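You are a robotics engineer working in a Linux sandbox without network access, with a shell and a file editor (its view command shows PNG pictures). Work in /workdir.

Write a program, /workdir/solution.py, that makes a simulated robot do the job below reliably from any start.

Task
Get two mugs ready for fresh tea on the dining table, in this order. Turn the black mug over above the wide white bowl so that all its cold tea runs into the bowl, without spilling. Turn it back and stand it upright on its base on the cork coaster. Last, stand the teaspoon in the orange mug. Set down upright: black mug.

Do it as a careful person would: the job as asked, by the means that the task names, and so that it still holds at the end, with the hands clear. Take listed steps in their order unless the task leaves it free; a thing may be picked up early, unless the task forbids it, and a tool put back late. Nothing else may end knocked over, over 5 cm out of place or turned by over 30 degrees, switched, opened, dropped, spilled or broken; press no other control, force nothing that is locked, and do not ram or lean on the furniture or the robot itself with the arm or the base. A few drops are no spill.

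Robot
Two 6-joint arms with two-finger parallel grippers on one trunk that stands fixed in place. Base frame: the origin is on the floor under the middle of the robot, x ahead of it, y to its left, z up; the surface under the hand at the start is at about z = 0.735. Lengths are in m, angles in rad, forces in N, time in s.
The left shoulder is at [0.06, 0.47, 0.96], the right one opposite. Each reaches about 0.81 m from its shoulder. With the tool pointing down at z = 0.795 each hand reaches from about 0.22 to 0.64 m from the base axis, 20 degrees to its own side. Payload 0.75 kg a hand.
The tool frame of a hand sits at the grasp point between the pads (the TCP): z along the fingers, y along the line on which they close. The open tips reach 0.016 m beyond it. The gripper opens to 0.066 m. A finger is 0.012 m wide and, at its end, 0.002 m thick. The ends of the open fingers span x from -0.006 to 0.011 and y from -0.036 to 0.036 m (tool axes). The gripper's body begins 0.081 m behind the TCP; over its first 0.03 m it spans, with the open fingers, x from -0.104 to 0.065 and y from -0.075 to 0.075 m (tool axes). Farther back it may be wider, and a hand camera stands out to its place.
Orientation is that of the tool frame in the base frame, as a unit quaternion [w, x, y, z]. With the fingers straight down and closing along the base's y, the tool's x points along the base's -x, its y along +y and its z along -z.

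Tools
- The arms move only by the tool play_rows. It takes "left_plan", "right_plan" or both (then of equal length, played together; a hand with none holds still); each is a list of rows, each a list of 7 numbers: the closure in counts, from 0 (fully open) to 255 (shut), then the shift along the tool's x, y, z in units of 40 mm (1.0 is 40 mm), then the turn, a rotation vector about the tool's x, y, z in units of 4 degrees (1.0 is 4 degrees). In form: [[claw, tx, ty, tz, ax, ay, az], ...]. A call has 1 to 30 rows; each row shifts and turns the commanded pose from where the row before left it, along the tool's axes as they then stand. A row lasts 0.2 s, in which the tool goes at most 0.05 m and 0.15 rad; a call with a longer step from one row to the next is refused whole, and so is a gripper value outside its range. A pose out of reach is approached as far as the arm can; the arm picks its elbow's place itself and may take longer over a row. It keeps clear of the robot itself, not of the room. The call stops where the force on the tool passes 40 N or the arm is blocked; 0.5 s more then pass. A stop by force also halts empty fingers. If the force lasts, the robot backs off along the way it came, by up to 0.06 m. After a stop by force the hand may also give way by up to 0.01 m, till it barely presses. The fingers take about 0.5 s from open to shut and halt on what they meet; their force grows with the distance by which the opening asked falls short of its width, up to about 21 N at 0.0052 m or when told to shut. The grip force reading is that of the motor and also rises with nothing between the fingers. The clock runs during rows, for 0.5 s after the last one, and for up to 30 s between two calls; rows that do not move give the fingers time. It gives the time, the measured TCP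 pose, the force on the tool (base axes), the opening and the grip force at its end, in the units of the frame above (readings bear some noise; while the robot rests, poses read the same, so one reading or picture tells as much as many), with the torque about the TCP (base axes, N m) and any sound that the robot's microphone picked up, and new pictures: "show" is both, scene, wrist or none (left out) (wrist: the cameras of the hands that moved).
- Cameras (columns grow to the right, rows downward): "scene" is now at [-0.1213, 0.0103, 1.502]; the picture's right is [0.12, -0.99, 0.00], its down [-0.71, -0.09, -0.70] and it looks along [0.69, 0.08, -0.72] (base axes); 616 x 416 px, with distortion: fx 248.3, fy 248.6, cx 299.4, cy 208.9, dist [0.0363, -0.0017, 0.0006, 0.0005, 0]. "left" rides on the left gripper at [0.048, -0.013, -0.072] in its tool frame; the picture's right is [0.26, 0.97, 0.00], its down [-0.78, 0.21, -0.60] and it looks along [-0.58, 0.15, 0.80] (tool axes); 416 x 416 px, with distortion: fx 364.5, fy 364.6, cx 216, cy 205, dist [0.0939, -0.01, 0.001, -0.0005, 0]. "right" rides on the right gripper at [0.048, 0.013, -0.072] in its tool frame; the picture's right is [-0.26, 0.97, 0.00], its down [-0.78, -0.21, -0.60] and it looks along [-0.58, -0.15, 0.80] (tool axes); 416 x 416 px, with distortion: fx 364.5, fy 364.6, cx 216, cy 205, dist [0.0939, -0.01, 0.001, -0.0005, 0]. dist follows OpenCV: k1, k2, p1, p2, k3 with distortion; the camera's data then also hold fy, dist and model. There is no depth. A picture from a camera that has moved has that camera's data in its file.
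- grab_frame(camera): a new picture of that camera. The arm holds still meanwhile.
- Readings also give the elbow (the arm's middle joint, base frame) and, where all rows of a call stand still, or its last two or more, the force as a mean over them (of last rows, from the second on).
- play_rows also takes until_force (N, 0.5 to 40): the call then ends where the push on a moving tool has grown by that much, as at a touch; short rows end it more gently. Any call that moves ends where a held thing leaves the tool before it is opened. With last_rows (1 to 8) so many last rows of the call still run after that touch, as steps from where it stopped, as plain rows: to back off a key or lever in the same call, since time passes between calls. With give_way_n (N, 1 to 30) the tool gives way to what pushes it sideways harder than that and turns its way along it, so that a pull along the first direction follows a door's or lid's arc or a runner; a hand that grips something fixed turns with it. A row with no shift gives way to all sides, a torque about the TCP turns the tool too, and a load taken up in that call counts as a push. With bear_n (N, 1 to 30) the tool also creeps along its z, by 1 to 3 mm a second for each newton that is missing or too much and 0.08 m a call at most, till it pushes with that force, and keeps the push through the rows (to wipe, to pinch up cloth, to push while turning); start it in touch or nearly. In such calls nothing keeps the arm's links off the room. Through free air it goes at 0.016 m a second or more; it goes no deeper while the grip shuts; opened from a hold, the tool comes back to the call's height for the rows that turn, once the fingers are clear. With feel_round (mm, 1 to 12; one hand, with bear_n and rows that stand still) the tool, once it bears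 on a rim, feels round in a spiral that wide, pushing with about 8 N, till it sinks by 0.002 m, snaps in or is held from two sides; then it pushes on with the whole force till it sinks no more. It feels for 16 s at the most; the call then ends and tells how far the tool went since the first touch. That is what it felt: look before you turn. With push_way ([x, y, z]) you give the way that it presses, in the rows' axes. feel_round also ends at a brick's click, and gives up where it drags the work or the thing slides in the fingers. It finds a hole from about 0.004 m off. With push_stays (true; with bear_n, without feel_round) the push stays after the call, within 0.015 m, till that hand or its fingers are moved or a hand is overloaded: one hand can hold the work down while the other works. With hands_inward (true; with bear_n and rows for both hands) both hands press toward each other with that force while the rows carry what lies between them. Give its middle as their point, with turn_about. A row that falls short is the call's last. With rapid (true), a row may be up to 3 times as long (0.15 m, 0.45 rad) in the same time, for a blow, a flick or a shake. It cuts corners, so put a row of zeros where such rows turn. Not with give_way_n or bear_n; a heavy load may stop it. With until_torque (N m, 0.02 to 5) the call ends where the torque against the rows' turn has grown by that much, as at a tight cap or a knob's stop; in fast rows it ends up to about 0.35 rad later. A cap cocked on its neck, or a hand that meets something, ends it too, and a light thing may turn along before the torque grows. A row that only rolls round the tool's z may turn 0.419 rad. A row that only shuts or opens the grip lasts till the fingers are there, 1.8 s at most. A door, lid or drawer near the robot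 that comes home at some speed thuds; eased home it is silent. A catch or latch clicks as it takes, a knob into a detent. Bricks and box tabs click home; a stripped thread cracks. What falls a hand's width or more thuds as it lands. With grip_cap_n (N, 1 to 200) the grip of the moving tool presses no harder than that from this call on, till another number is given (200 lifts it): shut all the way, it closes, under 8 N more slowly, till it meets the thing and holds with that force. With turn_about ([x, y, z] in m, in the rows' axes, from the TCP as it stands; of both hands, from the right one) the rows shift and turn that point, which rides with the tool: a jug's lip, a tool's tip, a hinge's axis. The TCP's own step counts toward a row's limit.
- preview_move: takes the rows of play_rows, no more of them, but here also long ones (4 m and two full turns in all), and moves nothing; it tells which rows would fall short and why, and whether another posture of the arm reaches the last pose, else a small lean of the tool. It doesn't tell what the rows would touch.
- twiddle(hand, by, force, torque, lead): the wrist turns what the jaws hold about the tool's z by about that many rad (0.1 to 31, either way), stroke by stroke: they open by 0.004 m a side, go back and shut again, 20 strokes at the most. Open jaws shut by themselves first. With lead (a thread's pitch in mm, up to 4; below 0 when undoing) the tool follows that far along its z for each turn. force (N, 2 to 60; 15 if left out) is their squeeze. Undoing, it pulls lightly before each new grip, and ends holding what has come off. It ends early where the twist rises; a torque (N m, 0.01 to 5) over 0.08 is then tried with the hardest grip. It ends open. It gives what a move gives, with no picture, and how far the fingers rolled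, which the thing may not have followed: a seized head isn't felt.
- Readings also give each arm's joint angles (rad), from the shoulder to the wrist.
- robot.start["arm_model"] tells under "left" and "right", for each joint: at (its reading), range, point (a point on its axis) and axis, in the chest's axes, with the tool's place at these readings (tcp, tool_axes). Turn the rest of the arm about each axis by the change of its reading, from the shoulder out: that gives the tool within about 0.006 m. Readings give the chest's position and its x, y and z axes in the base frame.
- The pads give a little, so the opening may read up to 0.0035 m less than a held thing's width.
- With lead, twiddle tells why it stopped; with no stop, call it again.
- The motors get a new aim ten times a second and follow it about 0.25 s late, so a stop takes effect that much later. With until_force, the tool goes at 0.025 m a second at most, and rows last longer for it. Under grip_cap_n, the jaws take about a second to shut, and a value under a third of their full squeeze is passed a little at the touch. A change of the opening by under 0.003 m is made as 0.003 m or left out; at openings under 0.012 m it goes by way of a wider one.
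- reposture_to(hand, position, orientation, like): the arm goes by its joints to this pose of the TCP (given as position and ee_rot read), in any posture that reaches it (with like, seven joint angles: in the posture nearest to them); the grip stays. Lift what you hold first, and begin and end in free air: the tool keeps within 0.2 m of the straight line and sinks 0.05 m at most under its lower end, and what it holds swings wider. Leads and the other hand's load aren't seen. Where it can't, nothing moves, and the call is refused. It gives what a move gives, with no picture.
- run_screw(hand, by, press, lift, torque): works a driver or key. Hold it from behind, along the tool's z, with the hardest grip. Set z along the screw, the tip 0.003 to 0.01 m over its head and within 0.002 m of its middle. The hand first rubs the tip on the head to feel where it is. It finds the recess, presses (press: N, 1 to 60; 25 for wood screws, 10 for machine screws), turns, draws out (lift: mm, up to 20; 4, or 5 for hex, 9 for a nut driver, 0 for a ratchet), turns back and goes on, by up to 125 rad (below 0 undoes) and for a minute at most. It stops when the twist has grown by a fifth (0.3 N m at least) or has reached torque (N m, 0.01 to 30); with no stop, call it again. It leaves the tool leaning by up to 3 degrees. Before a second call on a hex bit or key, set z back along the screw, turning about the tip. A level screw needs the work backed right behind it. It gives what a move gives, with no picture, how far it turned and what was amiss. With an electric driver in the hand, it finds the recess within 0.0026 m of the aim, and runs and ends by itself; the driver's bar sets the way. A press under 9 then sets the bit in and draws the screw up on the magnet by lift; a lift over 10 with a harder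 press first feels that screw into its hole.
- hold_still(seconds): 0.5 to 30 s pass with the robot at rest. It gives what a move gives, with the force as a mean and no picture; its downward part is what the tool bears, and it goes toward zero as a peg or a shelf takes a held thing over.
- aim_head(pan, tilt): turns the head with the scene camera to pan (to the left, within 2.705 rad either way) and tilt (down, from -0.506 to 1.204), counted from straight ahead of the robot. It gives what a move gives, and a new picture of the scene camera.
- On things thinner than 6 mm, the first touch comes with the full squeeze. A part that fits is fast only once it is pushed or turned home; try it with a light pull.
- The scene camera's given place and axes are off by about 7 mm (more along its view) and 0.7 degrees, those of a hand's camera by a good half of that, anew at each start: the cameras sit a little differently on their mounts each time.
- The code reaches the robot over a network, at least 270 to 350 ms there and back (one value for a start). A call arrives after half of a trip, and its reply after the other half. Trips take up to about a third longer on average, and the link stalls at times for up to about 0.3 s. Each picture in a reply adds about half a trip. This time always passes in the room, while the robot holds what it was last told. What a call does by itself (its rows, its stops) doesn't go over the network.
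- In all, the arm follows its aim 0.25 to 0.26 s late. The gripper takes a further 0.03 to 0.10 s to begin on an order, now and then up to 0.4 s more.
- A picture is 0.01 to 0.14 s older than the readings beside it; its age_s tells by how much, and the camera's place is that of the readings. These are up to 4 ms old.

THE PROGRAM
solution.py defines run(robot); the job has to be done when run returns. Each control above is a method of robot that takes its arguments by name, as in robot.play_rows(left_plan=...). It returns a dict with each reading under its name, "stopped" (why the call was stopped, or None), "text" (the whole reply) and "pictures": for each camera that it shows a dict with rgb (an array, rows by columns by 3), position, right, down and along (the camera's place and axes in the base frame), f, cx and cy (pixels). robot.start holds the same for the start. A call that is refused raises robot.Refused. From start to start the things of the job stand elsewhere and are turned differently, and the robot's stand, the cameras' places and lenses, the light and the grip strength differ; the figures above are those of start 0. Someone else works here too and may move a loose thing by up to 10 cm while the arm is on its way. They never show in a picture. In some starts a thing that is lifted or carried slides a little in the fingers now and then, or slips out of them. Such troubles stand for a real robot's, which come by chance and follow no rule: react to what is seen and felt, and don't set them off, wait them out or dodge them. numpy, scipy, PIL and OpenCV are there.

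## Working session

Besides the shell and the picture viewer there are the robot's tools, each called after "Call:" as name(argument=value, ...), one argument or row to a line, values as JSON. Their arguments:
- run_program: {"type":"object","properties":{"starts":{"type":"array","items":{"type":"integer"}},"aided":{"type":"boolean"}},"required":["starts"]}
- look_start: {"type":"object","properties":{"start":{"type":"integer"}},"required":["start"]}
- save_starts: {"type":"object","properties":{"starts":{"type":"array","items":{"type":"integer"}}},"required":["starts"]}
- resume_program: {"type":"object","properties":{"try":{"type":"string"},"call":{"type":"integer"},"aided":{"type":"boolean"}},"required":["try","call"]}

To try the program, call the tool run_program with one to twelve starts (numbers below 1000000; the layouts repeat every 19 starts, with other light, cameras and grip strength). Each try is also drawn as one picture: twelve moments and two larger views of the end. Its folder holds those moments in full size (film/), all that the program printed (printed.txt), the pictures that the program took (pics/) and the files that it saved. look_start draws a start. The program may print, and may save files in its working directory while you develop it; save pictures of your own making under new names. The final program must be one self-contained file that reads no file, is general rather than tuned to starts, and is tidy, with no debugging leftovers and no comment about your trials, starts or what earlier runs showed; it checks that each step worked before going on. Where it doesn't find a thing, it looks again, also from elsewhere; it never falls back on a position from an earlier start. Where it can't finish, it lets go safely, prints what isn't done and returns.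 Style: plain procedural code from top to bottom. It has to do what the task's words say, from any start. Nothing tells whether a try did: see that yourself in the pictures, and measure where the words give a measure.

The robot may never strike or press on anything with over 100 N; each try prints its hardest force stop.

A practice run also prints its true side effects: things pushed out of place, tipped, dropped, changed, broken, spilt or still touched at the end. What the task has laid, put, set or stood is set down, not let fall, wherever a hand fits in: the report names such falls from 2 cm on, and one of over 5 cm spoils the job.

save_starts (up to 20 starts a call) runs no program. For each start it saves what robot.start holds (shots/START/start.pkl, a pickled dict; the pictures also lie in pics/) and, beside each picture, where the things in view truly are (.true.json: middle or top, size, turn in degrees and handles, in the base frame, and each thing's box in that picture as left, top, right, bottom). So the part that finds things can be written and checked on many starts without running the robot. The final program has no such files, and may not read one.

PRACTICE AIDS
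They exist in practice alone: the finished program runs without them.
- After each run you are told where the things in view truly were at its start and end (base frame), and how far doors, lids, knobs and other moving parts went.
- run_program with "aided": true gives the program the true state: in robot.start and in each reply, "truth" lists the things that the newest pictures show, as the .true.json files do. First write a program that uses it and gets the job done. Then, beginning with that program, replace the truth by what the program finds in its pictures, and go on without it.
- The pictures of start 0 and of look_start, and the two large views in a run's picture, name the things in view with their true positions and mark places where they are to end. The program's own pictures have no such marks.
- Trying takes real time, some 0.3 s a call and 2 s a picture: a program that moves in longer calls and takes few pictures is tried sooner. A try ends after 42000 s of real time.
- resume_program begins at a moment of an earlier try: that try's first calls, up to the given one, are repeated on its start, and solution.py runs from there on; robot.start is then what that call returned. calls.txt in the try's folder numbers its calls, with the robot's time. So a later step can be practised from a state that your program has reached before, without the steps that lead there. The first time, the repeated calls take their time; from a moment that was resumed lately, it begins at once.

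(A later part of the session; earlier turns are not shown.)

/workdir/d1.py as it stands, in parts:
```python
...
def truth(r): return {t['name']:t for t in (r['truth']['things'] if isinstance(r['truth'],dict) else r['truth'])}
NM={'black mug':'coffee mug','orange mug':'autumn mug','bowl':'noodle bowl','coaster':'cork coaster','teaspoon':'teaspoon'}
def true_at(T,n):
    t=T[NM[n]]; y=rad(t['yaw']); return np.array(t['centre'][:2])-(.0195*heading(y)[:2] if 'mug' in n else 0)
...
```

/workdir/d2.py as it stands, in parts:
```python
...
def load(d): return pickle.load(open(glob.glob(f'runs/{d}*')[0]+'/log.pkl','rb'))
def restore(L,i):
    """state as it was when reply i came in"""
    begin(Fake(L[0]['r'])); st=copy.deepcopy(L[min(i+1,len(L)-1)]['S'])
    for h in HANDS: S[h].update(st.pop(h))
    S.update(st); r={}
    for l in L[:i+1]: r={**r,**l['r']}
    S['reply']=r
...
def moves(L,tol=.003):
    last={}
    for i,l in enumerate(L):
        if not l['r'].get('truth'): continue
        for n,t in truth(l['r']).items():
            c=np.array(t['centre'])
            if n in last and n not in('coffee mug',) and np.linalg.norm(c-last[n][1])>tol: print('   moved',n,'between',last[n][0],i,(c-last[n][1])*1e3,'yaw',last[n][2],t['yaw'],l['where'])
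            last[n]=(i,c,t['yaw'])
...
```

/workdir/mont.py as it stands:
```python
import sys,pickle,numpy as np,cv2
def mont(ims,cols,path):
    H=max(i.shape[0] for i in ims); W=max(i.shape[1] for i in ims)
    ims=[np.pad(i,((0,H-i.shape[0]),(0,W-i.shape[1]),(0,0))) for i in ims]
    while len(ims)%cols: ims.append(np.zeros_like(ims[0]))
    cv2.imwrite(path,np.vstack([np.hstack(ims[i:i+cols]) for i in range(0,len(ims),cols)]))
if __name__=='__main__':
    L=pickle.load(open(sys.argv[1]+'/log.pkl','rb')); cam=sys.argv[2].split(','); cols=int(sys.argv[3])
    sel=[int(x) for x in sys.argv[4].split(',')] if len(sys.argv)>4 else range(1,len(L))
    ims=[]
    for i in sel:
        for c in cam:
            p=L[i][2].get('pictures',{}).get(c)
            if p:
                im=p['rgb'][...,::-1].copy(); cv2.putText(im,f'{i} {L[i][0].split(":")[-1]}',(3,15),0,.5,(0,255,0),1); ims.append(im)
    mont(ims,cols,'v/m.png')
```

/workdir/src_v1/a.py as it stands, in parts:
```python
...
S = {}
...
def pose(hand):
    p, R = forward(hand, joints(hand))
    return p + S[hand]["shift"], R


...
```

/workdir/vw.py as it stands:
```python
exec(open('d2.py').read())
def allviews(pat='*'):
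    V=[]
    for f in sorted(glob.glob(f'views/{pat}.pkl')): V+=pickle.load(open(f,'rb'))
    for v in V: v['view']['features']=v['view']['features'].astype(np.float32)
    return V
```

```bash
cd /workdir; cat src/d.py; cat src/e.py; cat src/dev.py
```

```text
# ---------------------------------------------------------------- looking

def search(name):
    """Find a thing: with the scene camera, again with the empty hands out of the way, then from elsewhere."""
    if find(name, [scene_view()]):
        return S["things"][name]
    free = [hand for hand in HANDS if len(S[hand]["load"]) == 0]
    for hand in free:
        park(hand)
    for pan in (0.3, -0.3, 0.0):
        S["reply"] = {**S["reply"], **S["robot"].aim_head(pan=pan, tilt=0.87)}
        if find(name, [scene_view()]):
            return S["things"][name]
    for hand in free:
        for x, y in ((0.33, 0.25), (0.33, 0.05), (0.48, 0.05), (0.48, 0.22)):
            swing(hand, np.array([x, -SENSE[hand] * y, 1.06]), tool_axes(0, rad(105)))
            if find(name, [wrist_view(hand)]):
                return S["things"][name]
        park(hand)
    raise RuntimeError(f"the {name} was not found")


def survey():
    for hand in HANDS:
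        wrist_view(hand)
        park(hand)
    S["reply"] = {**S["reply"], **S["robot"].aim_head(pan=0.0, tilt=0.87)}
    map_clutter(scene_view())
    for name in ("bowl", "black mug", "coaster", "orange mug", "teaspoon"):
        search(name)


def still_there(name, views, shift, turn=np.pi):
    """Look at a thing again, and tell whether it is where it was. If not, find its new place."""
    before = S["things"][name]
    now = find(name, views, 0.13) or search(name)
    return np.linalg.norm(now["at"] - before["at"]) <= shift and abs(wrap(now.get("angle", 0) - before.get("angle", 0))) <= turn


# ---------------------------------------------------------------- the black mug

PINCH_PITCH = rad(65)
PINCH_DEPTH = 0.027


def pinch_pose(at, azimuth, side):
    """The left hand's pose with the rim of the mug at `at` between its fingers; side 1 is the mug's left."""
    R = tool_axes(azimuth, PINCH_PITCH, np.pi)
    tip = at + side * 0.036 * heading(azimuth + np.pi / 2) + 0.008 * heading(azimuth) + UP * (SIZE["black mug"][1] - PINCH_DEPTH)
    return tip - R @ FINGERTIP, R


def pinch_azimuths(at, side):
    """The wrist has the roll to turn the mug over only if the hand points off the arm's plane, away from the pinch."""
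    return bearing("left", at) - side * rad(np.arange(15, 165, 5))


def choose_pinch(mug):
    options = []
    for side in (1, -1):
        for azimuth in pinch_azimuths(mug["at"], side):
            p, R = pinch_pose(mug["at"], azimuth, side)
            handle = abs(wrap(mug["angle"] - azimuth - side * np.pi / 2))
            cost = strain("left", p, R) + crowding("left", p, R, ["black mug"]) + (1.5 if side < 0 else 0)
            cost += (max(0, rad(70) - handle) / rad(10)) ** 2 + (max(0, handle - rad(115)) / rad(35)) ** 2
            cost += (abs(wrap(azimuth - bearing("left", mug["at"]))) / rad(100)) ** 2
            options.append((cost, azimuth, side))
    return min(options)[1:]


def pick_up_mug():
    search("black mug")
    for _ in range(5):
        mug = S["things"]["black mug"]
        azimuth, side = choose_pinch(mug)
        p, R = pinch_pose(mug["at"], azimuth, side)
        rise("left", 0.95)
        swing("left", within_reach("left", p + UP * 0.15, R), R)
        if still_there("black mug", [wrist_view("left"), scene_view()], 0.012, rad(12)):
            mug = S["things"]["black mug"]
            p, R = pinch_pose(mug["at"], azimuth, side)
            go_straight("left", p + UP * 0.05, R, within=0.004)
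            if still_there("black mug", [wrist_view("left"), scene_view()], 0.008):
                break
    else:
        raise RuntimeError("the black mug does not stay in one place")
    mug = dict(mug, at=S["things"]["black mug"]["at"])
    p, R = pinch_pose(mug["at"], azimuth, side)
    S["left"]["claw"] = 130
    go_straight("left", p + UP * 0.04, R, within=0.003)
    go_straight("left", p, R, 0.008, 0.003)
    set_claw("left", 255)
    if not 0.0025 < opening("left") < 0.013:
        raise RuntimeError("the fingers did not close on the mug's rim")
    p, R = pose("left")
    base = mug["at"]
    S["hold"] = dict(side=side, base=R.T @ (base - p), up=R.T @ UP, taken_from=base)
    body = [np.r_[base + UP * z, 0.047] for z in (0.026, 0.066)] + [np.r_[base + UP * 0.05 + 0.052 * heading(mug["angle"]), 0.03]]
    S["left"]["load"] = placed(np.array(body), -R.T @ p, R.T)
    go_straight("left", p + UP * 0.04, R, 0.01, 0.008)
    check_hold()


def check_hold():
    if opening("left") < 0.002:
        raise RuntimeError("the mug has slipped out of the fingers")


def upright_pose(at, azimuth):
    """The left hand's pose that stands the held mug upright with its base at `at`."""
    R = tool_axes(azimuth, PINCH_PITCH, np.pi)
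    axis = np.cross(R @ S["hold"]["up"], UP)
    R = to_matrix(axis) @ R
    return at - R @ S["hold"]["base"], R


def carry(p, R):
    """Bring the upright mug to a pose, its base well above the bowl's rim on the way."""
    height = TABLE + 0.2
    rise("left", height)
    start = pose("left")
    poses = between(start, (np.r_[p[:2], max(p[2], height)], R), 0.025)
    follow("left", joint_path("left", [(within_reach("left", p2, R2), R2) for p2, R2 in poses]))
    check_hold()
    go_straight("left", p, R, 0.02, 0.006)
    check_hold()


def pour_poses(bowl, azimuth, early):
    """Poses that turn the mug over with its lip above the bowl, the mug's tilt in each, and their cost.

    The hand rolls by half a turn while it swings from pointing down to pointing up. The more of
    that swing comes early, the farther the arm reaches.
    """
    hold, (radius, height) = S["hold"], SIZE["black mug"]
    balls = np.r_[hand_balls(0.006), S["left"]["load"]]
    heights = np.arange(0.82, 1.12, 0.004)
    axes, places, tilts, cost = [], [], [], early
    for t in np.linspace(0, 1, 49):
        pitch = np.interp(t, [0, 0.3, 0.65, 1], [PINCH_PITCH, PINCH_PITCH * (0.8 - 0.4 * early), 0, rad(-48)])
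        R = tool_axes(azimuth, pitch, np.pi + hold["side"] * np.pi * t)
        up = R @ hold["up"]
        tilt = np.arccos(np.clip(up[2], -1, 1))
        lip = R @ hold["base"] + up * height + up * (radius * up[2] + 0.008) / max(np.sin(tilt), 0.6)
        wanted = np.r_[bowl[:2] - lip[:2], 0.92]
        p = within_reach("left", wanted, R)
        trial = placed(balls, np.r_[p[:2], 0], R) + heights[:, None, None] * np.r_[UP, 0]
        gaps = np.minimum(clearance(trial, ["black mug"]), trial[..., 2] - trial[..., 3] - TABLE - 0.015).min(1)
        p[2] = heights[np.argmax(gaps > 0.026)]
        while joints_for("left", p, R)[1] > HIGHEST[1] - rad(8):
            p = within_reach("left", p + UP * 0.004, R)
        if rad(35) < tilt < rad(125):
            cost += (np.linalg.norm((p - wanted)[:2]) / 0.03) ** 2 + 0.5 * max(0, p[2] + lip[2] - radius - 0.86)
        axes.append(R)
        places.append(p)
        tilts.append(tilt)
    places = np.array(places)
    places[:, 2] = ndimage.gaussian_filter1d(ndimage.maximum_filter1d(places[:, 2], 3), 1.5, mode="nearest")
    poses = list(zip(places, axes))
    return poses, np.array(tilts), cost + max(strain("left", p, R) for p, R in poses)


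def choose_pour(bowl):
    options = [pour_poses(bowl, bearing("left", bowl) - S["hold"]["side"] * rad(off), early) for off in (20, 30, 40, 50) for early in (0, 1)]
    return min(options, key=lambda option: option[2])[:2]


def pour():
    search("bowl")
    for _ in range(4):
        poses, tilts = choose_pour(S["things"]["bowl"]["at"])
        carry(*poses[0])
        if still_there("bowl", [scene_view()], 0.012):
            break
    else:
        raise RuntimeError("the bowl does not stay in one place")
    marks = [0] + [int(np.argmax(tilts > rad(angle))) for angle in (25, 50, 80, 112, 140)] + [len(poses) - 1]
    for start, end in zip(marks, marks[1:]):
        stretch = poses[start + 1:end + 1]
        if rad(50) < tilts[end] < rad(125):
            stretch = [step for pair in zip(poses[start:], stretch) for step in between(*pair, 0.005)] + stretch[-1:] * 3
        follow("left", joint_path("left", stretch))
        check_hold()
        if tilts[end] < rad(90): scene_view()
    S["reply"] = {**S["reply"], **S["robot"].hold_still(seconds=1.5)}
    for start, end in zip(marks[::-2], marks[-3::-2]):
        follow("left", joint_path("left", [(p + UP * 0.02, R) for p, R in poses[end:start][::-1]]))
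        check_hold()


def choose_stand(at):
    options = [upright_pose(at, azimuth) for azimuth in pinch_azimuths(at, S["hold"]["side"])[:18]]
    costs = [strain("left", p, R) + crowding("left", p, R, ["black mug"]) + 0.02 * i
             + (max(0, 0.02 - clearance(placed(S["left"]["load"], p, R), ["black mug"]).min()) / 0.008) ** 2
             for i, (p, R) in enumerate(options)]
    return options[int(np.argmin(costs))]


def set_mug_down(p, R):
    go_straight("left", p + UP * 0.05, R, 0.015, 0.005)
    scene_view()
    go_straight("left", p + UP * 0.02, R, 0.015, 0.003)
    scene_view()
    if not lower_to_touch("left", p, R, 0.025):
        raise RuntimeError("the mug did not touch down")
    S["things"]["black mug"]["at"] = np.r_[(p + R @ S["hold"]["base"])[:2], TABLE]
    release("left", 130, UP * 0.06)


def release(hand, claw, way):
    set_claw(hand, claw)
    S[hand]["load"] = np.zeros((0, 4))
    p, R = pose(hand)
    go_straight(hand, p + way, R, 0.012, 0.03)


def stand_mug_on_coaster():
    search("coaster")
    for _ in range(4):
        p, R = choose_stand(S["things"]["coaster"]["at"] + UP * SIZE["coaster"][1])
        carry(within_reach("left", p + UP * 0.11, R), R)
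        if still_there("coaster", [scene_view()], 0.004):
            break
    else:
        raise RuntimeError("the coaster does not stay in one place")
    set_mug_down(p, R)
    set_claw("left", 0)
    wrist_view("left")
    park("left")
    scene_view()


# ---------------------------------------------------------------- the teaspoon

def spoon_grip_pose(spoon, lean, roll):
    """The right hand's pose with its fingertips on the table beside the handle's end, leaning away from the spoon's bowl."""
    R = tool_axes(spoon["angle"], np.pi / 2 - lean, roll)
    tip = spoon["at"] - heading(spoon["angle"]) * (SPOON_HALF - 0.016) + UP * 0.006 * np.sin(lean)
    return tip - R @ FINGERTIP, R


def spoon_in_hand(spoon, p, R):
    """The tip of the spoon's bowl and the spoon's direction, in the frame of the hand that takes it."""
    way = heading(spoon["angle"])
    return dict(tip=R.T @ (spoon["at"] + way * SPOON_HALF + UP * 0.007 - p), way=R.T @ way)


def choose_insertion(held):
    """The right hand's pose that holds the spoon a little aslant in the orange mug, just above its floor; and its cost."""
    at = S["things"]["orange mug"]["at"]
    lean = np.arcsin(held["way"][2])
    options = []
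    for azimuth in bearing("right", at) + rad(np.arange(-90, 31, 10)):
        for slant in rad([12, 20]):
            R = tool_axes(azimuth, lean + slant, 0 if held["way"][0] > 0 else np.pi)
            p = at + UP * 0.012 - heading(azimuth) * 0.05 * np.tan(slant) - R @ held["tip"]
            cost = sum(strain("right", p + UP * z, R) + crowding("right", p + UP * z, R, ["orange mug"], 0.02) for z in (0, 0.12))
            options.append((cost + ((lean + slant - rad(40)) / rad(20)) ** 2, p, R))
    return min(options, key=lambda option: option[0])


def choose_spoon_grip(spoon):
    options = []
    for lean in rad([5, 15, 25]):
        for roll in (0, np.pi):
            p, R = spoon_grip_pose(spoon, lean, roll)
            cost = sum(strain("right", p + UP * z, R) + crowding("right", p + UP * z, R, []) for z in (0, 0.08))
            options.append((cost + choose_insertion(spoon_in_hand(spoon, p, R))[0], lean, roll))
    return min(options)[1:]


def pick_up_spoon():
    search("teaspoon")
    for _ in range(5):
        spoon = S["things"]["teaspoon"]
        lean, roll = choose_spoon_grip(spoon)
        p, R = spoon_grip_pose(spoon, lean, roll)
        rise("right", 1.0)
        swing("right", within_reach("right", p + UP * 0.28, R), R)
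        wrist_view("right")
        go_straight("right", p + UP * 0.14, R)
        if still_there("teaspoon", [wrist_view("right"), scene_view()], 0.012, rad(15)):
            p, R = spoon_grip_pose(S["things"]["teaspoon"], lean, roll)
            go_straight("right", p + UP * 0.04, R, within=0.004)
            if still_there("teaspoon", [wrist_view("right"), scene_view()], 0.008, rad(10)):
                break
    else:
        raise RuntimeError("the teaspoon does not stay in one place")
    spoon = S["things"]["teaspoon"]
    p, R = spoon_grip_pose(spoon, lean, roll)
    S["right"]["claw"] = 110
    go_straight("right", p + UP * 0.008, R, 0.01, 0.003)
    if not lower_to_touch("right", p, R, 0.02):
        raise RuntimeError("the fingers did not reach the table")
    set_claw("right", 255)
    if not 0.006 < opening("right") < 0.02:
        raise RuntimeError("the fingers did not close on the teaspoon's handle")
    held = spoon_in_hand(spoon, *pose("right"))
    S["right"]["load"] = np.array([np.r_[held["tip"] - held["way"] * back, 0.015] for back in np.linspace(0.015, 0.115, 5)])
    go_straight("right", p + UP * 0.05, R, 0.01)
    if opening("right") < 0.006:
        raise RuntimeError("the teaspoon has slipped out of the fingers")
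    return held


def stand_spoon_in_mug(held):
    rise("right", 1.03)
    watch("left", S["things"]["orange mug"]["at"])
    still_there("orange mug", [wrist_view("left"), scene_view()], 0.006)
    for _ in range(4):
        _, p, R = choose_insertion(held)
        swing("right", within_reach("right", p + UP * 0.19 - R[:, 2] * [0.08, 0.08, 0], R), R)
        go_straight("right", p + UP * 0.125, R, within=0.004)
        wrist_view("right")
        if still_there("orange mug", [wrist_view("left"), scene_view()], 0.006):
            break
    else:
        raise RuntimeError("the orange mug does not stay in one place")
    go_straight("right", p + UP * 0.05, R, 0.012, 0.004)
    wrist_view("left")
    go_straight("right", p, R, 0.008, 0.004)
    release("right", 130, -R[:, 2] * 0.07 + UP * 0.01)
    park("right")
    wrist_view("left")
    park("left")
    scene_view()


def run(robot):
    begin(robot)
    try:
        survey()
        pick_up_mug()
        pour()
        stand_mug_on_coaster()
        for _ in range(3):
            try:
                stand_spoon_in_mug(pick_up_spoon())
                break
            except RuntimeError as trouble:
                print(trouble)
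                S["right"]["load"] = np.zeros((0, 4))
                park("right")
                park("left")
    except RuntimeError as trouble:
        print("Not done:", trouble)


import pickle, sys, copy, traceback
_run = run
class _Spy:
    def __init__(s, robot):
        s._r = robot; s.start = robot.start; s.Refused = robot.Refused; s.log = [dict(name='start', kw={}, r=robot.start, where='')]
    def __getattr__(s, name):
        f = getattr(s._r, name)
        def call(**kw):
            fr = sys._getframe(1); names = []
            while fr and fr.f_code.co_name != 'run': names.append(f'{fr.f_code.co_name}'); fr = fr.f_back
            st = {k: copy.deepcopy(S[k]) for k in ('things', 'hold', 'origin') if k in S}
            for h in HANDS: st[h] = {k: copy.deepcopy(v) for k, v in S[h].items() if k not in ('camera', 'brightest', 'sightings')}
            r = f(**kw)
            s.log.append(dict(name=name, kw=kw, r=r, S=st, where='>'.join(names[::-1])))
            return r
        return call
def run(robot):
    spy = _Spy(robot)
    try: _run(spy)
    except Exception: traceback.print_exc(file=sys.stdout)
    finally:
        print('calls', len(spy.log), 't', S['reply'].get('t'))
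        pickle.dump(spy.log, open('log.pkl', 'wb'))
```

```bash
cd /workdir; cat hold.py; cat t34.py; cat d2.py; cat d1.py
```

```text
def mug_outlines(eye, bases, ups):
    """Points on the outline that the black mug shows to an eye, and outward normals, for each of many poses."""
    radius, height = SIZE["black mug"]
    side = np.cross(ups, eye - bases)
    side /= np.linalg.norm(side, axis=1, keepdims=True)
    axes = np.stack([side, np.cross(side, ups), ups], 1)
    arc = [(np.cos(a), np.sin(a)) for a in rad(np.arange(10, 171, 10))]
    wall = [(s, z) for s in (-1, 1) for z in np.linspace(0.01, height - 0.005, 10)]
    points = ([[FOOT * c, FOOT * s, FZ] for c, s in arc] + [[radius * c, -radius * s, height] for c, s in arc]
              + [[radius * s, 0, z] for s, z in wall])
    normals = [[c, 0.7 * s, -0.7 * s] for c, s in arc] + [[c, -0.7 * s, 0.7 * s] for c, s in arc] + [[s, 0, 0] for s, _ in wall]
    return bases[:, None] + np.array(points) @ axes, np.array(normals) @ axes


def measure_hold(view):
    """Find how the mug has swung and slid in the fingers, from its dark outline in the scene camera's view."""
    hold, (p, R) = S["hold"], pose("left")
    image = cv2.GaussianBlur(np.log(view["rgb"][..., 0].astype(np.float32) + 25), (0, 0), 0.6)
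    pivot, base, up = p + R @ FINGERTIP / 2, p + R @ hold["base"], R @ hold["up"]
    spread = np.array([0.2, 0.2, 0.0, SL, SL, SL])
    noise, best = np.random.default_rng(0), np.zeros(6)
    for scale, gap in ((1, 0.006), (0.5, 0.004), (0.25, 0.004), (0.1, 0.004)):
        trials = best + np.r_[np.zeros((1, 6)), noise.normal(size=(3000, 6))] * spread * scale
        turns = to_matrix(trials[:, :3])
        bases, ups = pivot + turns @ (base - pivot) + trials[:, 3:], turns @ up
        points, normals = mug_outlines(view["position"], bases, ups)
        contrast = np.clip(sample(view, image, points + gap * normals) - sample(view, image, points - gap * normals), -0.2, CL).mean(1)
        i = (contrast - PW * ((trials / np.maximum(spread, 1e-6)) ** 2).sum(1)).argmax()
        best = trials[i]
    return bases[i], ups[i], contrast[i], best
exec(open('vw.py').read()+open('hold.py').read())
V=[v for v in allviews('0*') if v['cam']=='scene' and 'black mug' not in v['true'] and (v['where'].startswith('stand_mug') or v['where'].startswith('pour>se') or (v['where'].startswith('pour>sc') and v['T']['coffee mug']['tilt']<12)) and v['run']!='012_start10']
LL={r:load(r) for r in {v['run'] for v in V}}
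def true_pose(t,off,guess):
    c=np.array(t['centre'])+np.r_[off,0]; d=np.array(t['handles'][0])-np.array(t['centre']); th=rad(t['tilt'])
    A=rad(np.arange(0,360,1)); U=np.c_[np.sin(th)*np.cos(A),np.sin(th)*np.sin(A),np.full(360,np.cos(th))]
    e=((U@d-.006)/.001)**2+(np.linalg.norm(U-guess,axis=1)/.15)**2; u=U[e.argmin()]; h=d-u*(u@d); h/=np.linalg.norm(h)
    return c-.0195*h-.046*u,u
for FOOT,FZ,SL,PW,CL in eval(sys.argv[1]):
  out=[]; ims=[]
  for v in V:
    restore(LL[v['run']],v['i']); b,u,c,best=measure_hold(v['view']); tb,tu=true_pose(v['T']['coffee mug'],v['off'],u); p,R=pose('left')
    out.append(np.r_[(b-tb)*1e3,D(np.linalg.norm(u-tu)),np.linalg.norm((p+R@S['hold']['base']-tb)[:2])*1e3])
    if len(sys.argv)>2: print(v['run'],v['i'],v['where'][:14],S['hold']['side'],'err',out[-1],'c %.2f'%c,'tilt',v['T']['coffee mug']['tilt'],D(np.arccos(u[2])).round(),'slide',best[3:]*1e3)
  o=np.array(out); h=np.linalg.norm(o[:,:2],axis=1)
  print((FOOT,FZ,SL,PW,CL),'mean',o[:,:3].mean(0),'horiz',np.percentile(h,[50,90,100]),'z',np.percentile(abs(o[:,2]),[50,90,100]),'ang',np.percentile(o[:,3],[50,90,100]),'before',np.percentile(o[:,4],[50,90,100]))
exec(open('d1.py').read()+''.join(open(f'src/{c}.py').read() for c in 'cde'))
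import copy,glob
from mont import mont
D=np.degrees
def load(d): return pickle.load(open(glob.glob(f'runs/{d}*')[0]+'/log.pkl','rb'))
def restore(L,i):
    """state as it was when reply i came in"""
    begin(Fake(L[0]['r'])); st=copy.deepcopy(L[min(i+1,len(L)-1)]['S'])
    for h in HANDS: S[h].update(st.pop(h))
    S.update(st); r={}
    for l in L[:i+1]: r={**r,**l['r']}
    S['reply']=r
def listing(L,a=1,b=None):
    for i,l in list(enumerate(L))[a:b]:
        restore(L,i); h='right' if 'right_plan' in l['kw'] else 'left'; p,R=pose(h); r=S['reply']
        print(i,f"{r['t']:.1f}",l['name'][:4],l['kw'].get('camera',len(l['kw'].get(h+'_plan',[]))),l['where'].replace('>follow>play','').replace('>picture_of',''),h[0],p*1e3,'w',r[h+'_grip_width'],'F',np.array(r[h+'_ft_force']),'sag',D(S[h]['sag']),r['stopped'] or '')
def pics(L,sel=None,cams=('scene','left','right'),cols=5):
    ims=[]
    for i,l in enumerate(L):
        if sel is not None and i not in sel: continue
        for c in cams:
            p=l['r'].get('pictures',{}).get(c)
            if p:
                im=p['rgb'][...,::-1].copy()
                if c=='scene': im=cv2.resize(im[50:330,160:440],(416,416))
                cv2.putText(im,f"{i} {l['where'].split('>')[0]}",(3,15),0,.5,(0,255,0),1); ims.append(im)
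    mont(ims,cols,'v/m.png')
def moves(L,tol=.003):
    last={}
    for i,l in enumerate(L):
        if not l['r'].get('truth'): continue
        for n,t in truth(l['r']).items():
            c=np.array(t['centre'])
            if n in last and n not in('coffee mug',) and np.linalg.norm(c-last[n][1])>tol: print('   moved',n,'between',last[n][0],i,(c-last[n][1])*1e3,'yaw',last[n][2],t['yaw'],l['where'])
            last[n]=(i,c,t['yaw'])
def inhand(L):
    T0=truth(L[0]['r'])
    for i,l in enumerate(L):
        if i==0 or not l['r'].get('truth') or 'hold' not in l['S'] or len(l['S']['left']['load'])==0: continue
        t=truth(l['r']).get('coffee mug')
        if not t: continue
        restore(L,i); p,R=pose('left'); off=np.r_[S['things']['bowl']['at'][:2]-true_at(T0,'bowl'),0]
        print('   ',i,l['where'].split('>')[0],'centre',R.T@(t['centre']+off-p)*1e3,'handle',R.T@(t['handles'][0]+off-p)*1e3,'tilt',t['tilt'],'model',D(np.arccos((R@S['hold']['up'])[2])).round(),'low',t['foot_top_z'][0])
import pickle,sys,time,json
exec(open('src/a.py').read()+open('src/b.py').read())
np.set_printoptions(precision=1,suppress=True,linewidth=190)
class Fake:
    def __init__(s,st): s.start=st
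def truth(r): return {t['name']:t for t in (r['truth']['things'] if isinstance(r['truth'],dict) else r['truth'])}
NM={'black mug':'coffee mug','orange mug':'autumn mug','bowl':'noodle bowl','coaster':'cork coaster','teaspoon':'teaspoon'}
def true_at(T,n):
    t=T[NM[n]]; y=rad(t['yaw']); return np.array(t['centre'][:2])-(.0195*heading(y)[:2] if 'mug' in n else 0)
def true_start(s):
    T={}
    for c in ['scene','left','right']:
        for t in json.load(open(f'/workdir/shots/{s}/pics/000_{c}.true.json'))['things']: T[t['name']]=t
    return T
```

```bash
cd /workdir; cat vw.py t16.py; cat > t35.py <<'E'
exec(open('d2.py').read())
for d in sorted(glob.glob('runs/009_*')+glob.glob('runs/012_*')):
    L=pickle.load(open(d+'/log.pkl','rb')); print(d); moves(L,.02)
    for i,l in enumerate(L):
        if i==0 or not l['r'].get('truth') or len(l['S']['right']['load'])==0: continue
        t=truth(l['r']).get('teaspoon')
        if not t: continue
        restore(L,i); p,R=pose('right'); T0=truth(L[0]['r']); off=np.r_[S['things']['bowl']['at'][:2]-true_at(T0,'bowl'),0]
        ld=S['right']['load']; 
        print('      sp',i,l['where'].split('>')[0],'centre',R.T@(t['centre']+off-p)*1e3,'model',(ld[2,:3]*.84+ld[3,:3]*.16)*1e3,'tilt',t.get('tilt'),'w',S['reply']['right_grip_width'])
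E
python t35.py 2>&1 | cut -c1-190
```

```text
exec(open('d2.py').read())
def allviews(pat='*'):
    V=[]
    for f in sorted(glob.glob(f'views/{pat}.pkl')): V+=pickle.load(open(f,'rb'))
    for v in V: v['view']['features']=v['view']['features'].astype(np.float32)
    return V
exec(open('d1.py').read()+''.join(open(f'src/{c}.py').read() for c in 'cde'))
D=np.degrees
for s in range(19):
    begin(Fake(pickle.load(open(f'shots/{s}/start.pkl','rb')))); T=true_start(s); map_clutter(scene_view())
    for n in NM: S['things'][n]=dict(at=np.r_[true_at(T,n),TABLE],angle=rad(T[NM[n]]['yaw']+(90 if n=='teaspoon' else 0)))
    t0=time.time(); mug=S['things']['black mug']; az,side=choose_pinch(mug); p,R=pinch_pose(mug['at'],az,side); base=mug['at']
    o=f"{s} side {side} D {D(wrap(az-bearing('left',base))):.0f} h {D(abs(wrap(mug['angle']-az-side*np.pi/2))):.0f} st {strain('left',p,R):.1f} cr {crowding('left',p,R,['black mug']):.1f}"
    S["hold"] = dict(side=side, base=R.T @ (base - p), up=R.T @ UP, taken_from=base)
    body = [np.r_[base + UP * z, 0.047] for z in (0.026, 0.066)] + [np.r_[base + UP * 0.05 + 0.052 * heading(mug["angle"]), 0.03]]
    S["left"]["load"] = placed(np.array(body), -R.T @ p, R.T)
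    b=S['things']['bowl']['at']
    opts=[(pour_poses(b,bearing('left',b)-side*rad(off),e),off,e) for off in (20,30,40,50) for e in (0,1)]
    (P,tl,c),off,e=min(opts,key=lambda o:o[0][2]); Q=np.array([joints_for('left',*x) for x in P])
    def lip(p,R):
        up=R@S['hold']['up']; d=-UP+up*up[2]; return p+R@S['hold']['base']+up*.092+.039*d/np.linalg.norm(d)
    LL=np.array([lip(*x) for x,t in zip(P,tl) if rad(45)<t<rad(120)])
    o+=f" | pour {off},{e} c {c:.1f} tilt {D(tl[-1]):.0f} lipz {LL[:,2].min():.3f}-{LL[:,2].max():.3f} off {np.linalg.norm(LL[:,:2]-b[:2],axis=1).max():.3f} zend {P[-1][0][2]:.2f} dq {D(abs(np.diff(Q,axis=0)).max()):.0f} q5 {D(Q[:,4].min()):.0f}"
    c=S['things']['coaster']['at']; p,R=choose_stand(c+UP*.006); o+=f" | stand r {reach_of('left',p,R):.3f} q6 {D(joints_for('left',p,R)[5]):.0f} cr {crowding('left',p,R,['black mug']):.1f}"
    S['things']['black mug']['at']=c
    sp=S['things']['teaspoon']; lean,roll=choose_spoon_grip(sp); p,R=spoon_grip_pose(sp,lean,roll); c,p2,R2=choose_insertion(spoon_in_hand(sp,p,R))
    o+=f" | sp {D(lean):.0f},{D(roll):.0f} st {strain('right',p,R):.1f} cr {crowding('right',p,R,[]):.1f} ins {c:.1f} az {D(np.arctan2(R2[1,2],R2[0,2])):.0f} p {D(-np.arcsin(R2[2,2])):.0f} t {time.time()-t0:.1f}"
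    print(o)
runs/009_start0
   moved teaspoon between 65 66 [-2. -1. 50.] yaw -9.0 -9.0 pick_up_spoon>go_straight>follow>play
   moved teaspoon between 66 67 [  1.  -6. 229.] yaw -9.0 -10.0 stand_spoon_in_mug>rise>go_straight>follow>play
   moved teaspoon between 68 69 [ 67. 128. -19.] yaw -10.0 73.0 stand_spoon_in_mug>swing>follow>play
   moved teaspoon between 69 70 [ 76. -29. -58.] yaw 73.0 72.0 stand_spoon_in_mug>go_straight>follow>play
   moved teaspoon between 72 73 [-126.   46.   60.] yaw 72.0 67.0 stand_spoon_in_mug>swing>follow>play
   moved teaspoon between 73 74 [ 72. -27. -62.] yaw 67.0 67.0 stand_spoon_in_mug>go_straight>follow>play
   moved teaspoon between 76 77 [-25.   3.  62.] yaw 68.0 72.0 stand_spoon_in_mug>swing>follow>play
   moved teaspoon between 77 78 [ 78. -19. -57.] yaw 72.0 73.0 stand_spoon_in_mug>go_straight>follow>play
   moved teaspoon between 80 81 [-125.   42.   59.] yaw 73.0 67.0 stand_spoon_in_mug>swing>follow>play
   moved teaspoon between 81 82 [ 73. -27. -62.] yaw 67.0 67.0 stand_spoon_in_mug>go_straight>follow>play
      sp 66 pick_up_spoon centre [-51.    6.5  16. ] model [-51.4   2.   14.1] tilt 1 w 0.0141
      sp 67 stand_spoon_in_mug centre [-50.8   8.9  14.4] model [-51.4   2.   14.1] tilt 1 w 0.0141
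      sp 68 stand_spoon_in_mug centre [-50.8   8.9  13.4] model [-51.4   2.   14.1] tilt 1 w 0.0141
      sp 69 stand_spoon_in_mug centre [-51.    4.5  10.4] model [-51.4   2.   14.1] tilt 78 w 0.0141
      sp 70 stand_spoon_in_mug centre [-50.4   3.9  10.9] model [-51.4   2.   14.1] tilt 79 w 0.0141
      sp 71 stand_spoon_in_mug centre [-50.4   3.9  10.9] model [-51.4   2.   14.1] tilt 79 w 0.0141
      sp 72 stand_spoon_in_mug centre [-50.5   3.   10.6] model [-51.4   2.   14.1] tilt 79 w 0.0141
      sp 73 stand_spoon_in_mug centre [-51.4   5.7  10.2] model [-51.4   2.   14.1] tilt 79 w 0.0141
      sp 74 stand_spoon_in_mug centre [-49.6   4.3  11. ] model [-51.4   2.   14.1] tilt 79 w 0.0141
      sp 75 stand_spoon_in_mug centre [-50.6   4.3  11.3] model [-51.4   2.   14.1] tilt 79 w 0.0141
      sp 76 stand_spoon_in_mug centre [-50.6   4.3  11.3] model [-51.4   2.   14.1] tilt 79 w 0.0141
      sp 77 stand_spoon_in_mug centre [-51.2   4.8  11. ] model [-51.4   2.   14.1] tilt 78 w 0.0141
      sp 78 stand_spoon_in_mug centre [-48.8   3.7  10.9] model [-51.4   2.   14.1] tilt 79 w 0.0141
      sp 79 stand_spoon_in_mug centre [-49.8   3.7  11.2] model [-51.4   2.   14.1] tilt 79 w 0.0141
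      sp 80 stand_spoon_in_mug centre [-49.8   3.7  11.2] model [-51.4   2.   14.1] tilt 79 w 0.0141
      sp 81 stand_spoon_in_mug centre [-51.9   5.4   9.7] model [-51.4   2.   14.1] tilt 79 w 0.0141
      sp 82 stand_spoon_in_mug centre [-50.3   4.2  10.8] model [-51.4   2.   14.1] tilt 79 w 0.0141
      sp 83 stand_spoon_in_mug centre [-51.2   4.2  11.1] model [-51.4   2.   14.1] tilt 79 w 0.0141
      sp 84 stand_spoon_in_mug centre [-51.    3.8  12. ] model [-51.4   2.   14.1] tilt 79 w 0.0141
runs/009_start1
   moved round trivet between 34 35 [250.  27.   0.] yaw 90.0 90.0 stand_mug_on_coaster>set_mug_down>go_straight>follow>play
   moved round trivet between 46 47 [-250.  -27.    0.] yaw 90.0 90.0 stand_mug_on_coaster>park>rise>go_straight>follow>play
   moved oilcloth clip between 54 55 [  51. -313.    0.] yaw 90.0 90.0 pick_up_spoon>go_straight>follow>play
   moved teaspoon between 55 56 [-31.  43.  -1.] yaw -29.0 -22.0 pick_up_spoon>wrist_view>picture_of
   moved oilcloth clip between 57 58 [-51. 313.   0.] yaw 90.0 90.0 pick_up_spoon>rise>go_straight>follow>play
   moved teaspoon between 72 73 [-2. -3. 48.] yaw -20.0 -20.0 pick_up_spoon>go_straight>follow>play
   moved teaspoon between 73 74 [  2.  -6. 230.] yaw -20.0 -21.0 stand_spoon_in_mug>rise>go_straight>follow>play
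   moved teaspoon between 75 76 [108.  45. -16.] yaw -21.0 73.0 stand_spoon_in_mug>swing>follow>play
   moved teaspoon between 76 77 [ 67. -23. -66.] yaw 73.0 73.0 stand_spoon_in_mug>go_straight>follow>play
   moved teaspoon between 80 81 [  2.  -3. -75.] yaw 73.0 72.0 stand_spoon_in_mug>go_straight>follow>play
   moved teaspoon between 82 83 [  0.   1. -46.] yaw 73.0 73.0 stand_spoon_in_mug>go_straight>follow>play
      sp 73 pick_up_spoon centre [-49.5   5.9  15.1] model [-49.1   5.2  14.1] tilt 1 w 0.0138
      sp 74 stand_spoon_in_mug centre [-48.1   3.5  14.9] model [-49.1   5.2  14.1] tilt 1 w 0.0138
      sp 75 stand_spoon_in_mug centre [-48.1   3.5  13.9] model [-49.1   5.2  14.1] tilt 1 w 0.0138
      sp 76 stand_spoon_in_mug centre [-48.8   1.1  12.4] model [-49.1   5.2  14.1] tilt 78 w 0.0138
      sp 77 stand_spoon_in_mug centre [-50.    0.6  11.2] model [-49.1   5.2  14.1] tilt 78 w 0.0138
      sp 78 stand_spoon_in_mug centre [-49.5   1.8  12.2] model [-49.1   5.2  14.1] tilt 78 w 0.0138
      sp 79 stand_spoon_in_mug centre [-49.5   1.8  12.2] model [-49.1   5.2  14.1] tilt 78 w 0.0138
      sp 80 stand_spoon_in_mug centre [-49.5   1.8  12.2] model [-49.1   5.2  14.1] tilt 78 w 0.0138
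      sp 81 stand_spoon_in_mug centre [-50.1  -0.6  11.2] model [-49.1   5.2  14.1] tilt 78 w 0.0138
      sp 82 stand_spoon_in_mug centre [-50.4   0.1  11.3] model [-49.1   5.2  14.1] tilt 78 w 0.0138
      sp 83 stand_spoon_in_mug centre [-50.9  -0.3  10.7] model [-49.1   5.2  14.1] tilt 78 w 0.0138
Traceback (most recent call last):
  File "/workdir/t35.py", line 10, in <module>
    print('      sp',i,l['where'].split('>')[0],'centre',R.T@(t['centre']+off-p)*1e3,'model',(ld[2,:3]*.84+ld[3,:3]*.16)*1e3,'tilt',t.get('tilt'),'w',S['reply']['right_grip_width'])
                                                                                              ~~^^^^^^
IndexError: index 2 is out of bounds for axis 0 with size 0
```

View /workdir/start0/pics/000_scene.png

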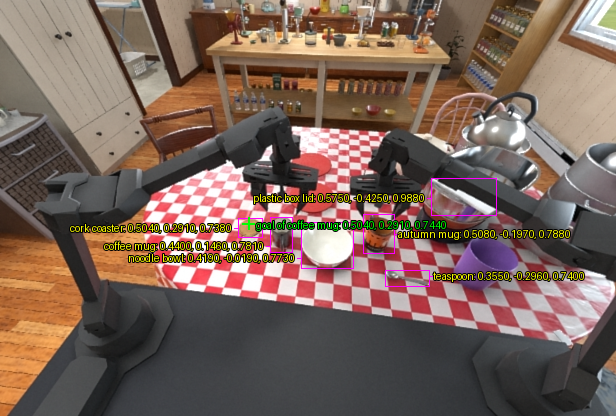

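```bash
cd /workdir; cat > t35.py <<'E'
exec(open('d2.py').read())
for d in sorted(glob.glob('runs/009_*')+glob.glob('runs/012_*')):
    L=pickle.load(open(d+'/log.pkl','rb')); o=[]; last={}
    for i,l in enumerate(L):
        if i==0 or not l['r'].get('truth'): continue
        T=truth(l['r'])
        for n,t in T.items():
            if n not in NM.values(): continue
            c=np.array(t['centre']); held=len(l['S']['left' if n=='coffee mug' else 'right']['load'])>0 and n in('coffee mug','teaspoon')
            if n in last and not held and not last[n][3] and np.linalg.norm(c-last[n][1])>.015: print(d,'moved',n,(c-last[n][1])*1e3,'yaw',last[n][2],t['yaw'],l['where'][:40])
            last[n]=(i,c,t['yaw'],held)
        if len(l['S']['right']['load'])==0: continue
        t=T.get('teaspoon')
        if not t: continue
        restore(L,i); p,R=pose('right'); T0=truth(L[0]['r']); off=np.r_[S['things']['bowl']['at'][:2]-true_at(T0,'bowl'),0]
        ld=l['S']['right']['load']
        o.append(np.r_[(R.T@(t['centre']+off-p)-(ld[2,:3]*.84+ld[3,:3]*.16))*1e3,S['reply']['right_grip_width']*1e3])
    if o: print(d,'spoon first',o[0],'last',o[-1],'min',np.min(o,0),'max',np.max(o,0))
E
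python t35.py 2>&1 | cut -c1-190; python t16.py
```

```text
runs/009_start0 spoon first [ 0.5  4.4  1.9 14.1] last [ 0.4  1.8 -2.1 14.1] min [-0.5  0.9 -4.4 14.1] max [ 2.6  6.9  1.9 14.1]
runs/009_start1 moved teaspoon [-31.  43.  -1.] yaw -29.0 -22.0 pick_up_spoon>wrist_view>picture_of
runs/009_start1 spoon first [-0.5  0.7  1.  13.8] last [-18.9   0.9   3.7  32.6] min [-18.9  -5.8  -3.4  13.8] max [ 1.   0.9  3.7 32.6]
runs/009_start3 spoon first [ 8.8  3.5  0.  13.4] last [ 75.8 -68.  199.1   0. ] min [  8.8 -68.    0.    0. ] max [ 75.8   3.5 199.1  13.4]
runs/012_start11 spoon first [-2.7  2.8 13.2 13.9] last [ 0.8 -2.  22.7 32.1] min [-2.7 -2.  13.2 13.3] max [ 8.9  3.8 22.7 32.1]
runs/012_start3 spoon first [ 8.3  4.4 10.6 13.8] last [ 3.1  5.6 15.1 32.5] min [ 3.1  4.3  9.9 13.4] max [11.3  6.5 15.1 32.5]
runs/012_start8 moved teaspoon [ -2.   0. 246.] yaw -164.0 -163.0 park>rise>go_straight>follow>play
runs/012_start8 moved teaspoon [  -5.    2. -247.] yaw -163.0 170.0 park>swing>follow>play
runs/012_start8 spoon first [-1.3 -3.3  1.3 13.4] last [-9.8 10.5 12.  32.5] min [-9.8 -3.5 -1.7 13.4] max [11.5 10.5 12.  32.5]
runs/012_start9 spoon first [ 4.9  3.3  1.5 13.9] last [-19.7   1.2   0.   32.8] min [-19.7   1.2  -3.   13.9] max [ 5.3  3.5  1.7 32.8]
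0 side 1 D -90 h 131 st 0.0 cr 0.0 | pour 30,0 c 3.1 tilt 163 lipz 0.865-0.920 off 0.008 zend 0.99 dq 13 q5 36 | stand r 0.411 q6 139 cr 0.0 | sp 5,0 st 0.0 cr 5.2 ins 36.8 az -18 p 17 t 0.2
1 side 1 D -15 h 93 st 0.0 cr 12.0 | pour 30,1 c 3.2 tilt 163 lipz 0.853-0.930 off 0.008 zend 0.99 dq 10 q5 38 | stand r 0.561 q6 122 cr 3.3 | sp 5,180 st 0.0 cr 0.1 ins 25.3 az -47 p 17 t 0.2
2 side 1 D -15 h 137 st 0.0 cr 12.0 | pour 20,1 c 34.5 tilt 163 lipz 0.846-0.908 off 0.053 zend 1.02 dq 11 q5 26 | stand r 0.469 q6 146 cr 0.0 | sp 5,0 st 0.0 cr 1.5 ins 11.0 az -11 p 17 t 0.2
3 side 1 D -55 h 120 st 0.0 cr 0.0 | pour 20,1 c 3.2 tilt 163 lipz 0.861-0.918 off 0.008 zend 0.99 dq 12 q5 27 | stand r 0.498 q6 148 cr 0.0 | sp 5,0 st 1.7 cr 0.0 ins 23.7 az -21 p 25 t 0.2
4 side 1 D -15 h 75 st 0.0 cr 0.0 | pour 20,1 c 7.1 tilt 163 lipz 0.845-0.910 off 0.008 zend 1.00 dq 11 q5 27 | stand r 0.464 q6 145 cr 0.0 | sp 15,0 st 0.0 cr 0.0 ins 0.1 az -2 p 35 t 0.2
5 side 1 D -15 h 135 st 0.0 cr 0.0 | pour 20,1 c 7.3 tilt 163 lipz 0.846-0.908 off 0.008 zend 1.01 dq 11 q5 27 | stand r 0.399 q6 129 cr 0.0 | sp 15,0 st 0.0 cr 0.3 ins 0.2 az -18 p 35 t 0.2
6 side 1 D -75 h 72 st 0.0 cr 0.0 | pour 20,1 c 6.5 tilt 163 lipz 0.845-0.912 off 0.008 zend 1.00 dq 11 q5 27 | stand r 0.460 q6 145 cr 0.0 | sp 5,180 st 0.0 cr 2.9 ins 24.5 az -66 p 17 t 0.2
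7 side 1 D -20 h 91 st 0.0 cr 13.5 | pour 30,0 c 2.8 tilt 163 lipz 0.846-0.901 off 0.008 zend 0.99 dq 13 q5 36 | stand r 0.538 q6 152 cr 0.0 | sp 5,0 st 1.6 cr 0.0 ins 9.0 az -2 p 17 t 0.2
8 side 1 D -45 h 73 st 0.0 cr 0.0 | pour 20,1 c 6.1 tilt 163 lipz 0.845-0.915 off 0.008 zend 0.99 dq 11 q5 27 | stand r 0.507 q6 149 cr 0.0 | sp 15,0 st 0.0 cr 0.0 ins 5.0 az -13 p 27 t 0.2
9 side 1 D -20 h 105 st 0.0 cr 0.0 | pour 30,0 c 2.7 tilt 163 lipz 0.846-0.901 off 0.008 zend 0.99 dq 13 q5 36 | stand r 0.513 q6 150 cr 0.0 | sp 5,0 st 0.0 cr 3.4 ins 0.6 az -37 p 25 t 0.2
10 side 1 D -70 h 122 st 0.0 cr 0.0 | pour 20,1 c 10.4 tilt 163 lipz 0.864-0.904 off 0.017 zend 1.02 dq 11 q5 26 | stand r 0.472 q6 146 cr 0.0 | sp 5,180 st 0.0 cr 0.0 ins 21.5 az -52 p 17 t 0.2
11 side 1 D -25 h 102 st 0.0 cr 0.0 | pour 30,1 c 1.3 tilt 163 lipz 0.854-0.904 off 0.008 zend 0.99 dq 11 q5 37 | stand r 0.571 q6 154 cr 0.0 | sp 5,0 st 0.0 cr 1.9 ins 0.6 az -56 p 25 t 0.2
12 side 1 D -35 h 120 st 0.0 cr 12.0 | pour 20,1 c 9.2 tilt 163 lipz 0.861-0.904 off 0.013 zend 1.01 dq 11 q5 26 | stand r 0.394 q6 128 cr 0.0 | sp 25,0 st 0.0 cr 0.0 ins 1.4 az -36 p 37 t 0.2
13 side 1 D -145 h 69 st 0.0 cr 0.0 | pour 20,1 c 2.9 tilt 163 lipz 0.844-0.904 off 0.008 zend 0.99 dq 13 q5 26 | stand r 0.523 q6 150 cr 0.0 | sp 5,180 st 0.0 cr 2.7 ins 25.7 az -53 p 17 t 0.2
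14 side 1 D -80 h 122 st 0.0 cr 0.0 | pour 20,1 c 3.0 tilt 163 lipz 0.864-0.904 off 0.008 zend 0.99 dq 13 q5 26 | stand r 0.520 q6 150 cr 0.0 | sp 5,0 st 0.0 cr 1.6 ins 0.8 az -38 p 25 t 0.2
15 side 1 D -55 h 124 st 0.0 cr 0.0 | pour 20,1 c 3.0 tilt 163 lipz 0.864-0.904 off 0.008 zend 0.99 dq 13 q5 26 | stand r 0.389 q6 127 cr 0.0 | sp 5,0 st 0.0 cr 0.0 ins 0.6 az -26 p 25 t 0.2
16 side 1 D -70 h 71 st 0.0 cr 0.0 | pour 20,1 c 11.8 tilt 163 lipz 0.844-0.904 off 0.022 zend 1.02 dq 11 q5 26 | stand r 0.517 q6 150 cr 0.0 | sp 25,0 st 0.0 cr 0.0 ins 17.9 az -50 p 37 t 0.2
17 side 1 D -80 h 126 st 0.0 cr 0.0 | pour 30,0 c 2.3 tilt 163 lipz 0.865-0.901 off 0.008 zend 0.99 dq 13 q5 36 | stand r 0.533 q6 151 cr 0.0 | sp 5,0 st 0.0 cr 3.0 ins 2.3 az -29 p 17 t 0.2
18 side 1 D -125 h 70 st 0.0 cr 0.0 | pour 30,0 c 0.2 tilt 163 lipz 0.846-0.901 off 0.008 zend 0.99 dq 13 q5 35 | stand r 0.466 q6 145 cr 0.0 | sp 25,0 st 0.0 cr 0.0 ins 0.0 az -31 p 37 t 0.2
```

```bash
cd /workdir; cat > t36.py <<'E'
exec(open('d2.py').read())
ims=[]
for r in ['012_start3','012_start8','012_start9','012_start11']:
    L=load(r)
    idx=[i for i,l in enumerate(L) if l['r'].get('pictures',{}).get('left') and l['where'].startswith('stand_spoon')]
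    for i in (idx[0],idx[-2],idx[-1]):
        ims.append(L[i]['r']['pictures']['left']['rgb'][...,::-1].copy())
    ims.append(cv2.resize(L[-1]['r']['pictures']['scene']['rgb'][110:290,200:440,::-1],(416,312),interpolation=cv2.INTER_CUBIC)); ims[-1]=cv2.copyMakeBorder(ims[-1],0,104,0,0,0)
mont(ims,4,'v/m.png')
L=load('012_start10')
for l in L[-3:]: print(l['where'],l['r']['text'][:400].replace('\n',' | '))
L=load('009_start3')
for l in L[-3:]: print(l['where'],l['r']['text'][:400].replace('\n',' | '))
E
python t36.py
```

```text
pick_up_mug>go_straight>follow>play t: 30.3 | left_position: [0.381, 0.1451, 0.8586] | left_ee_rot: [-0.184, -0.545, 0.806, -0.139] | left_ft_force: [-0.9, -1.7, -16.8] | left_wrist_torque: [0.12, -0.42, 0.17] | left_grip_width: 0.0109 | left_grasp_force: 2.4 | left_joint angles: [0.6, 0.428, 0.0, 1.752, 0.578, 0.916, 1.442] | left_elbow: [0.2069, 0.3688, 1.2079] | right_position: [0.2517, -0.4509, 1.1525] | right_ee_rot: [-0.012, -0.006, 1.0, 0.027] | r
pour>search>scene_view>picture_of taken
pour>carry>rise>go_straight>follow>play t: 32.6 | left_position: [0.3836, 0.1434, 0.8714] | left_ee_rot: [-0.183, -0.546, 0.804, -0.148] | left_ft_force: [1.8, -1.6, 1.2] | left_wrist_torque: [0.18, 0.2, -0.17] | left_grip_width: 0.0 | left_grasp_force: 25.6 | left_joint angles: [0.599, 0.403, 0.0, 1.745, 0.578, 0.927, 1.452] | left_elbow: [0.202, 0.373, 1.213] | right_position: [0.2517, -0.4509, 1.1526] | right_ee_rot: [-0.012, -0.006, 1.0, 0.027] | right_f
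pick_up_spoon>set_claw>play t: 116.5 | left_position: [0.2511, 0.4789, 1.1534] | left_ee_rot: [0.008, 0.037, 0.999, 0.015] | left_ft_force: [4.2, 0.4, 1.8] | left_mean force: [4.28, -0.58, 2.09] | left_wrist_torque: [0.01, 0.03, 0.02] | left_grip_width: 0.066 | left_grasp_force: 0.1 | left_joint angles: [-0.017, -0.51, 0.0, 1.733, -0.03, 1.901, -0.103] | left_elbow: [-0.0341, 0.468, 1.2511] | right_position: [0.3231, -0.3201, 0.7518] | right_ee_r
pick_up_spoon>go_straight>follow>play t: 118.6 | left_position: [0.251, 0.4789, 1.1534] | left_ee_rot: [0.008, 0.037, 0.999, 0.015] | left_ft_force: [2.9, -0.3, 1.4] | left_wrist_torque: [-0.03, 0.01, 0.04] | left_grip_width: 0.066 | left_grasp_force: 0.1 | left_joint angles: [-0.017, -0.51, 0.0, 1.735, -0.03, 1.901, -0.103] | left_elbow: [-0.0349, 0.4678, 1.2509] | right_position: [0.3233, -0.3208, 0.8028] | right_ee_rot: [0.036, -0.31, 0.95, 0.015] | rig
stand_spoon_in_mug>rise>go_straight>follow>play t: 121.7 | left_position: [0.2509, 0.4789, 1.1535] | left_ee_rot: [0.008, 0.037, 0.999, 0.015] | left_ft_force: [0.0, -0.4, -0.4] | left_wrist_torque: [-0.01, -0.03, -0.01] | left_grip_width: 0.066 | left_grasp_force: 0.0 | left_joint angles: [-0.017, -0.511, 0.0, 1.735, -0.03, 1.901, -0.103] | left_elbow: [-0.0349, 0.4678, 1.2509] | right_position: [0.3223, -0.323, 0.952] | right_ee_rot: [0.041, -0.31, 0.95, 0.014] | 
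```

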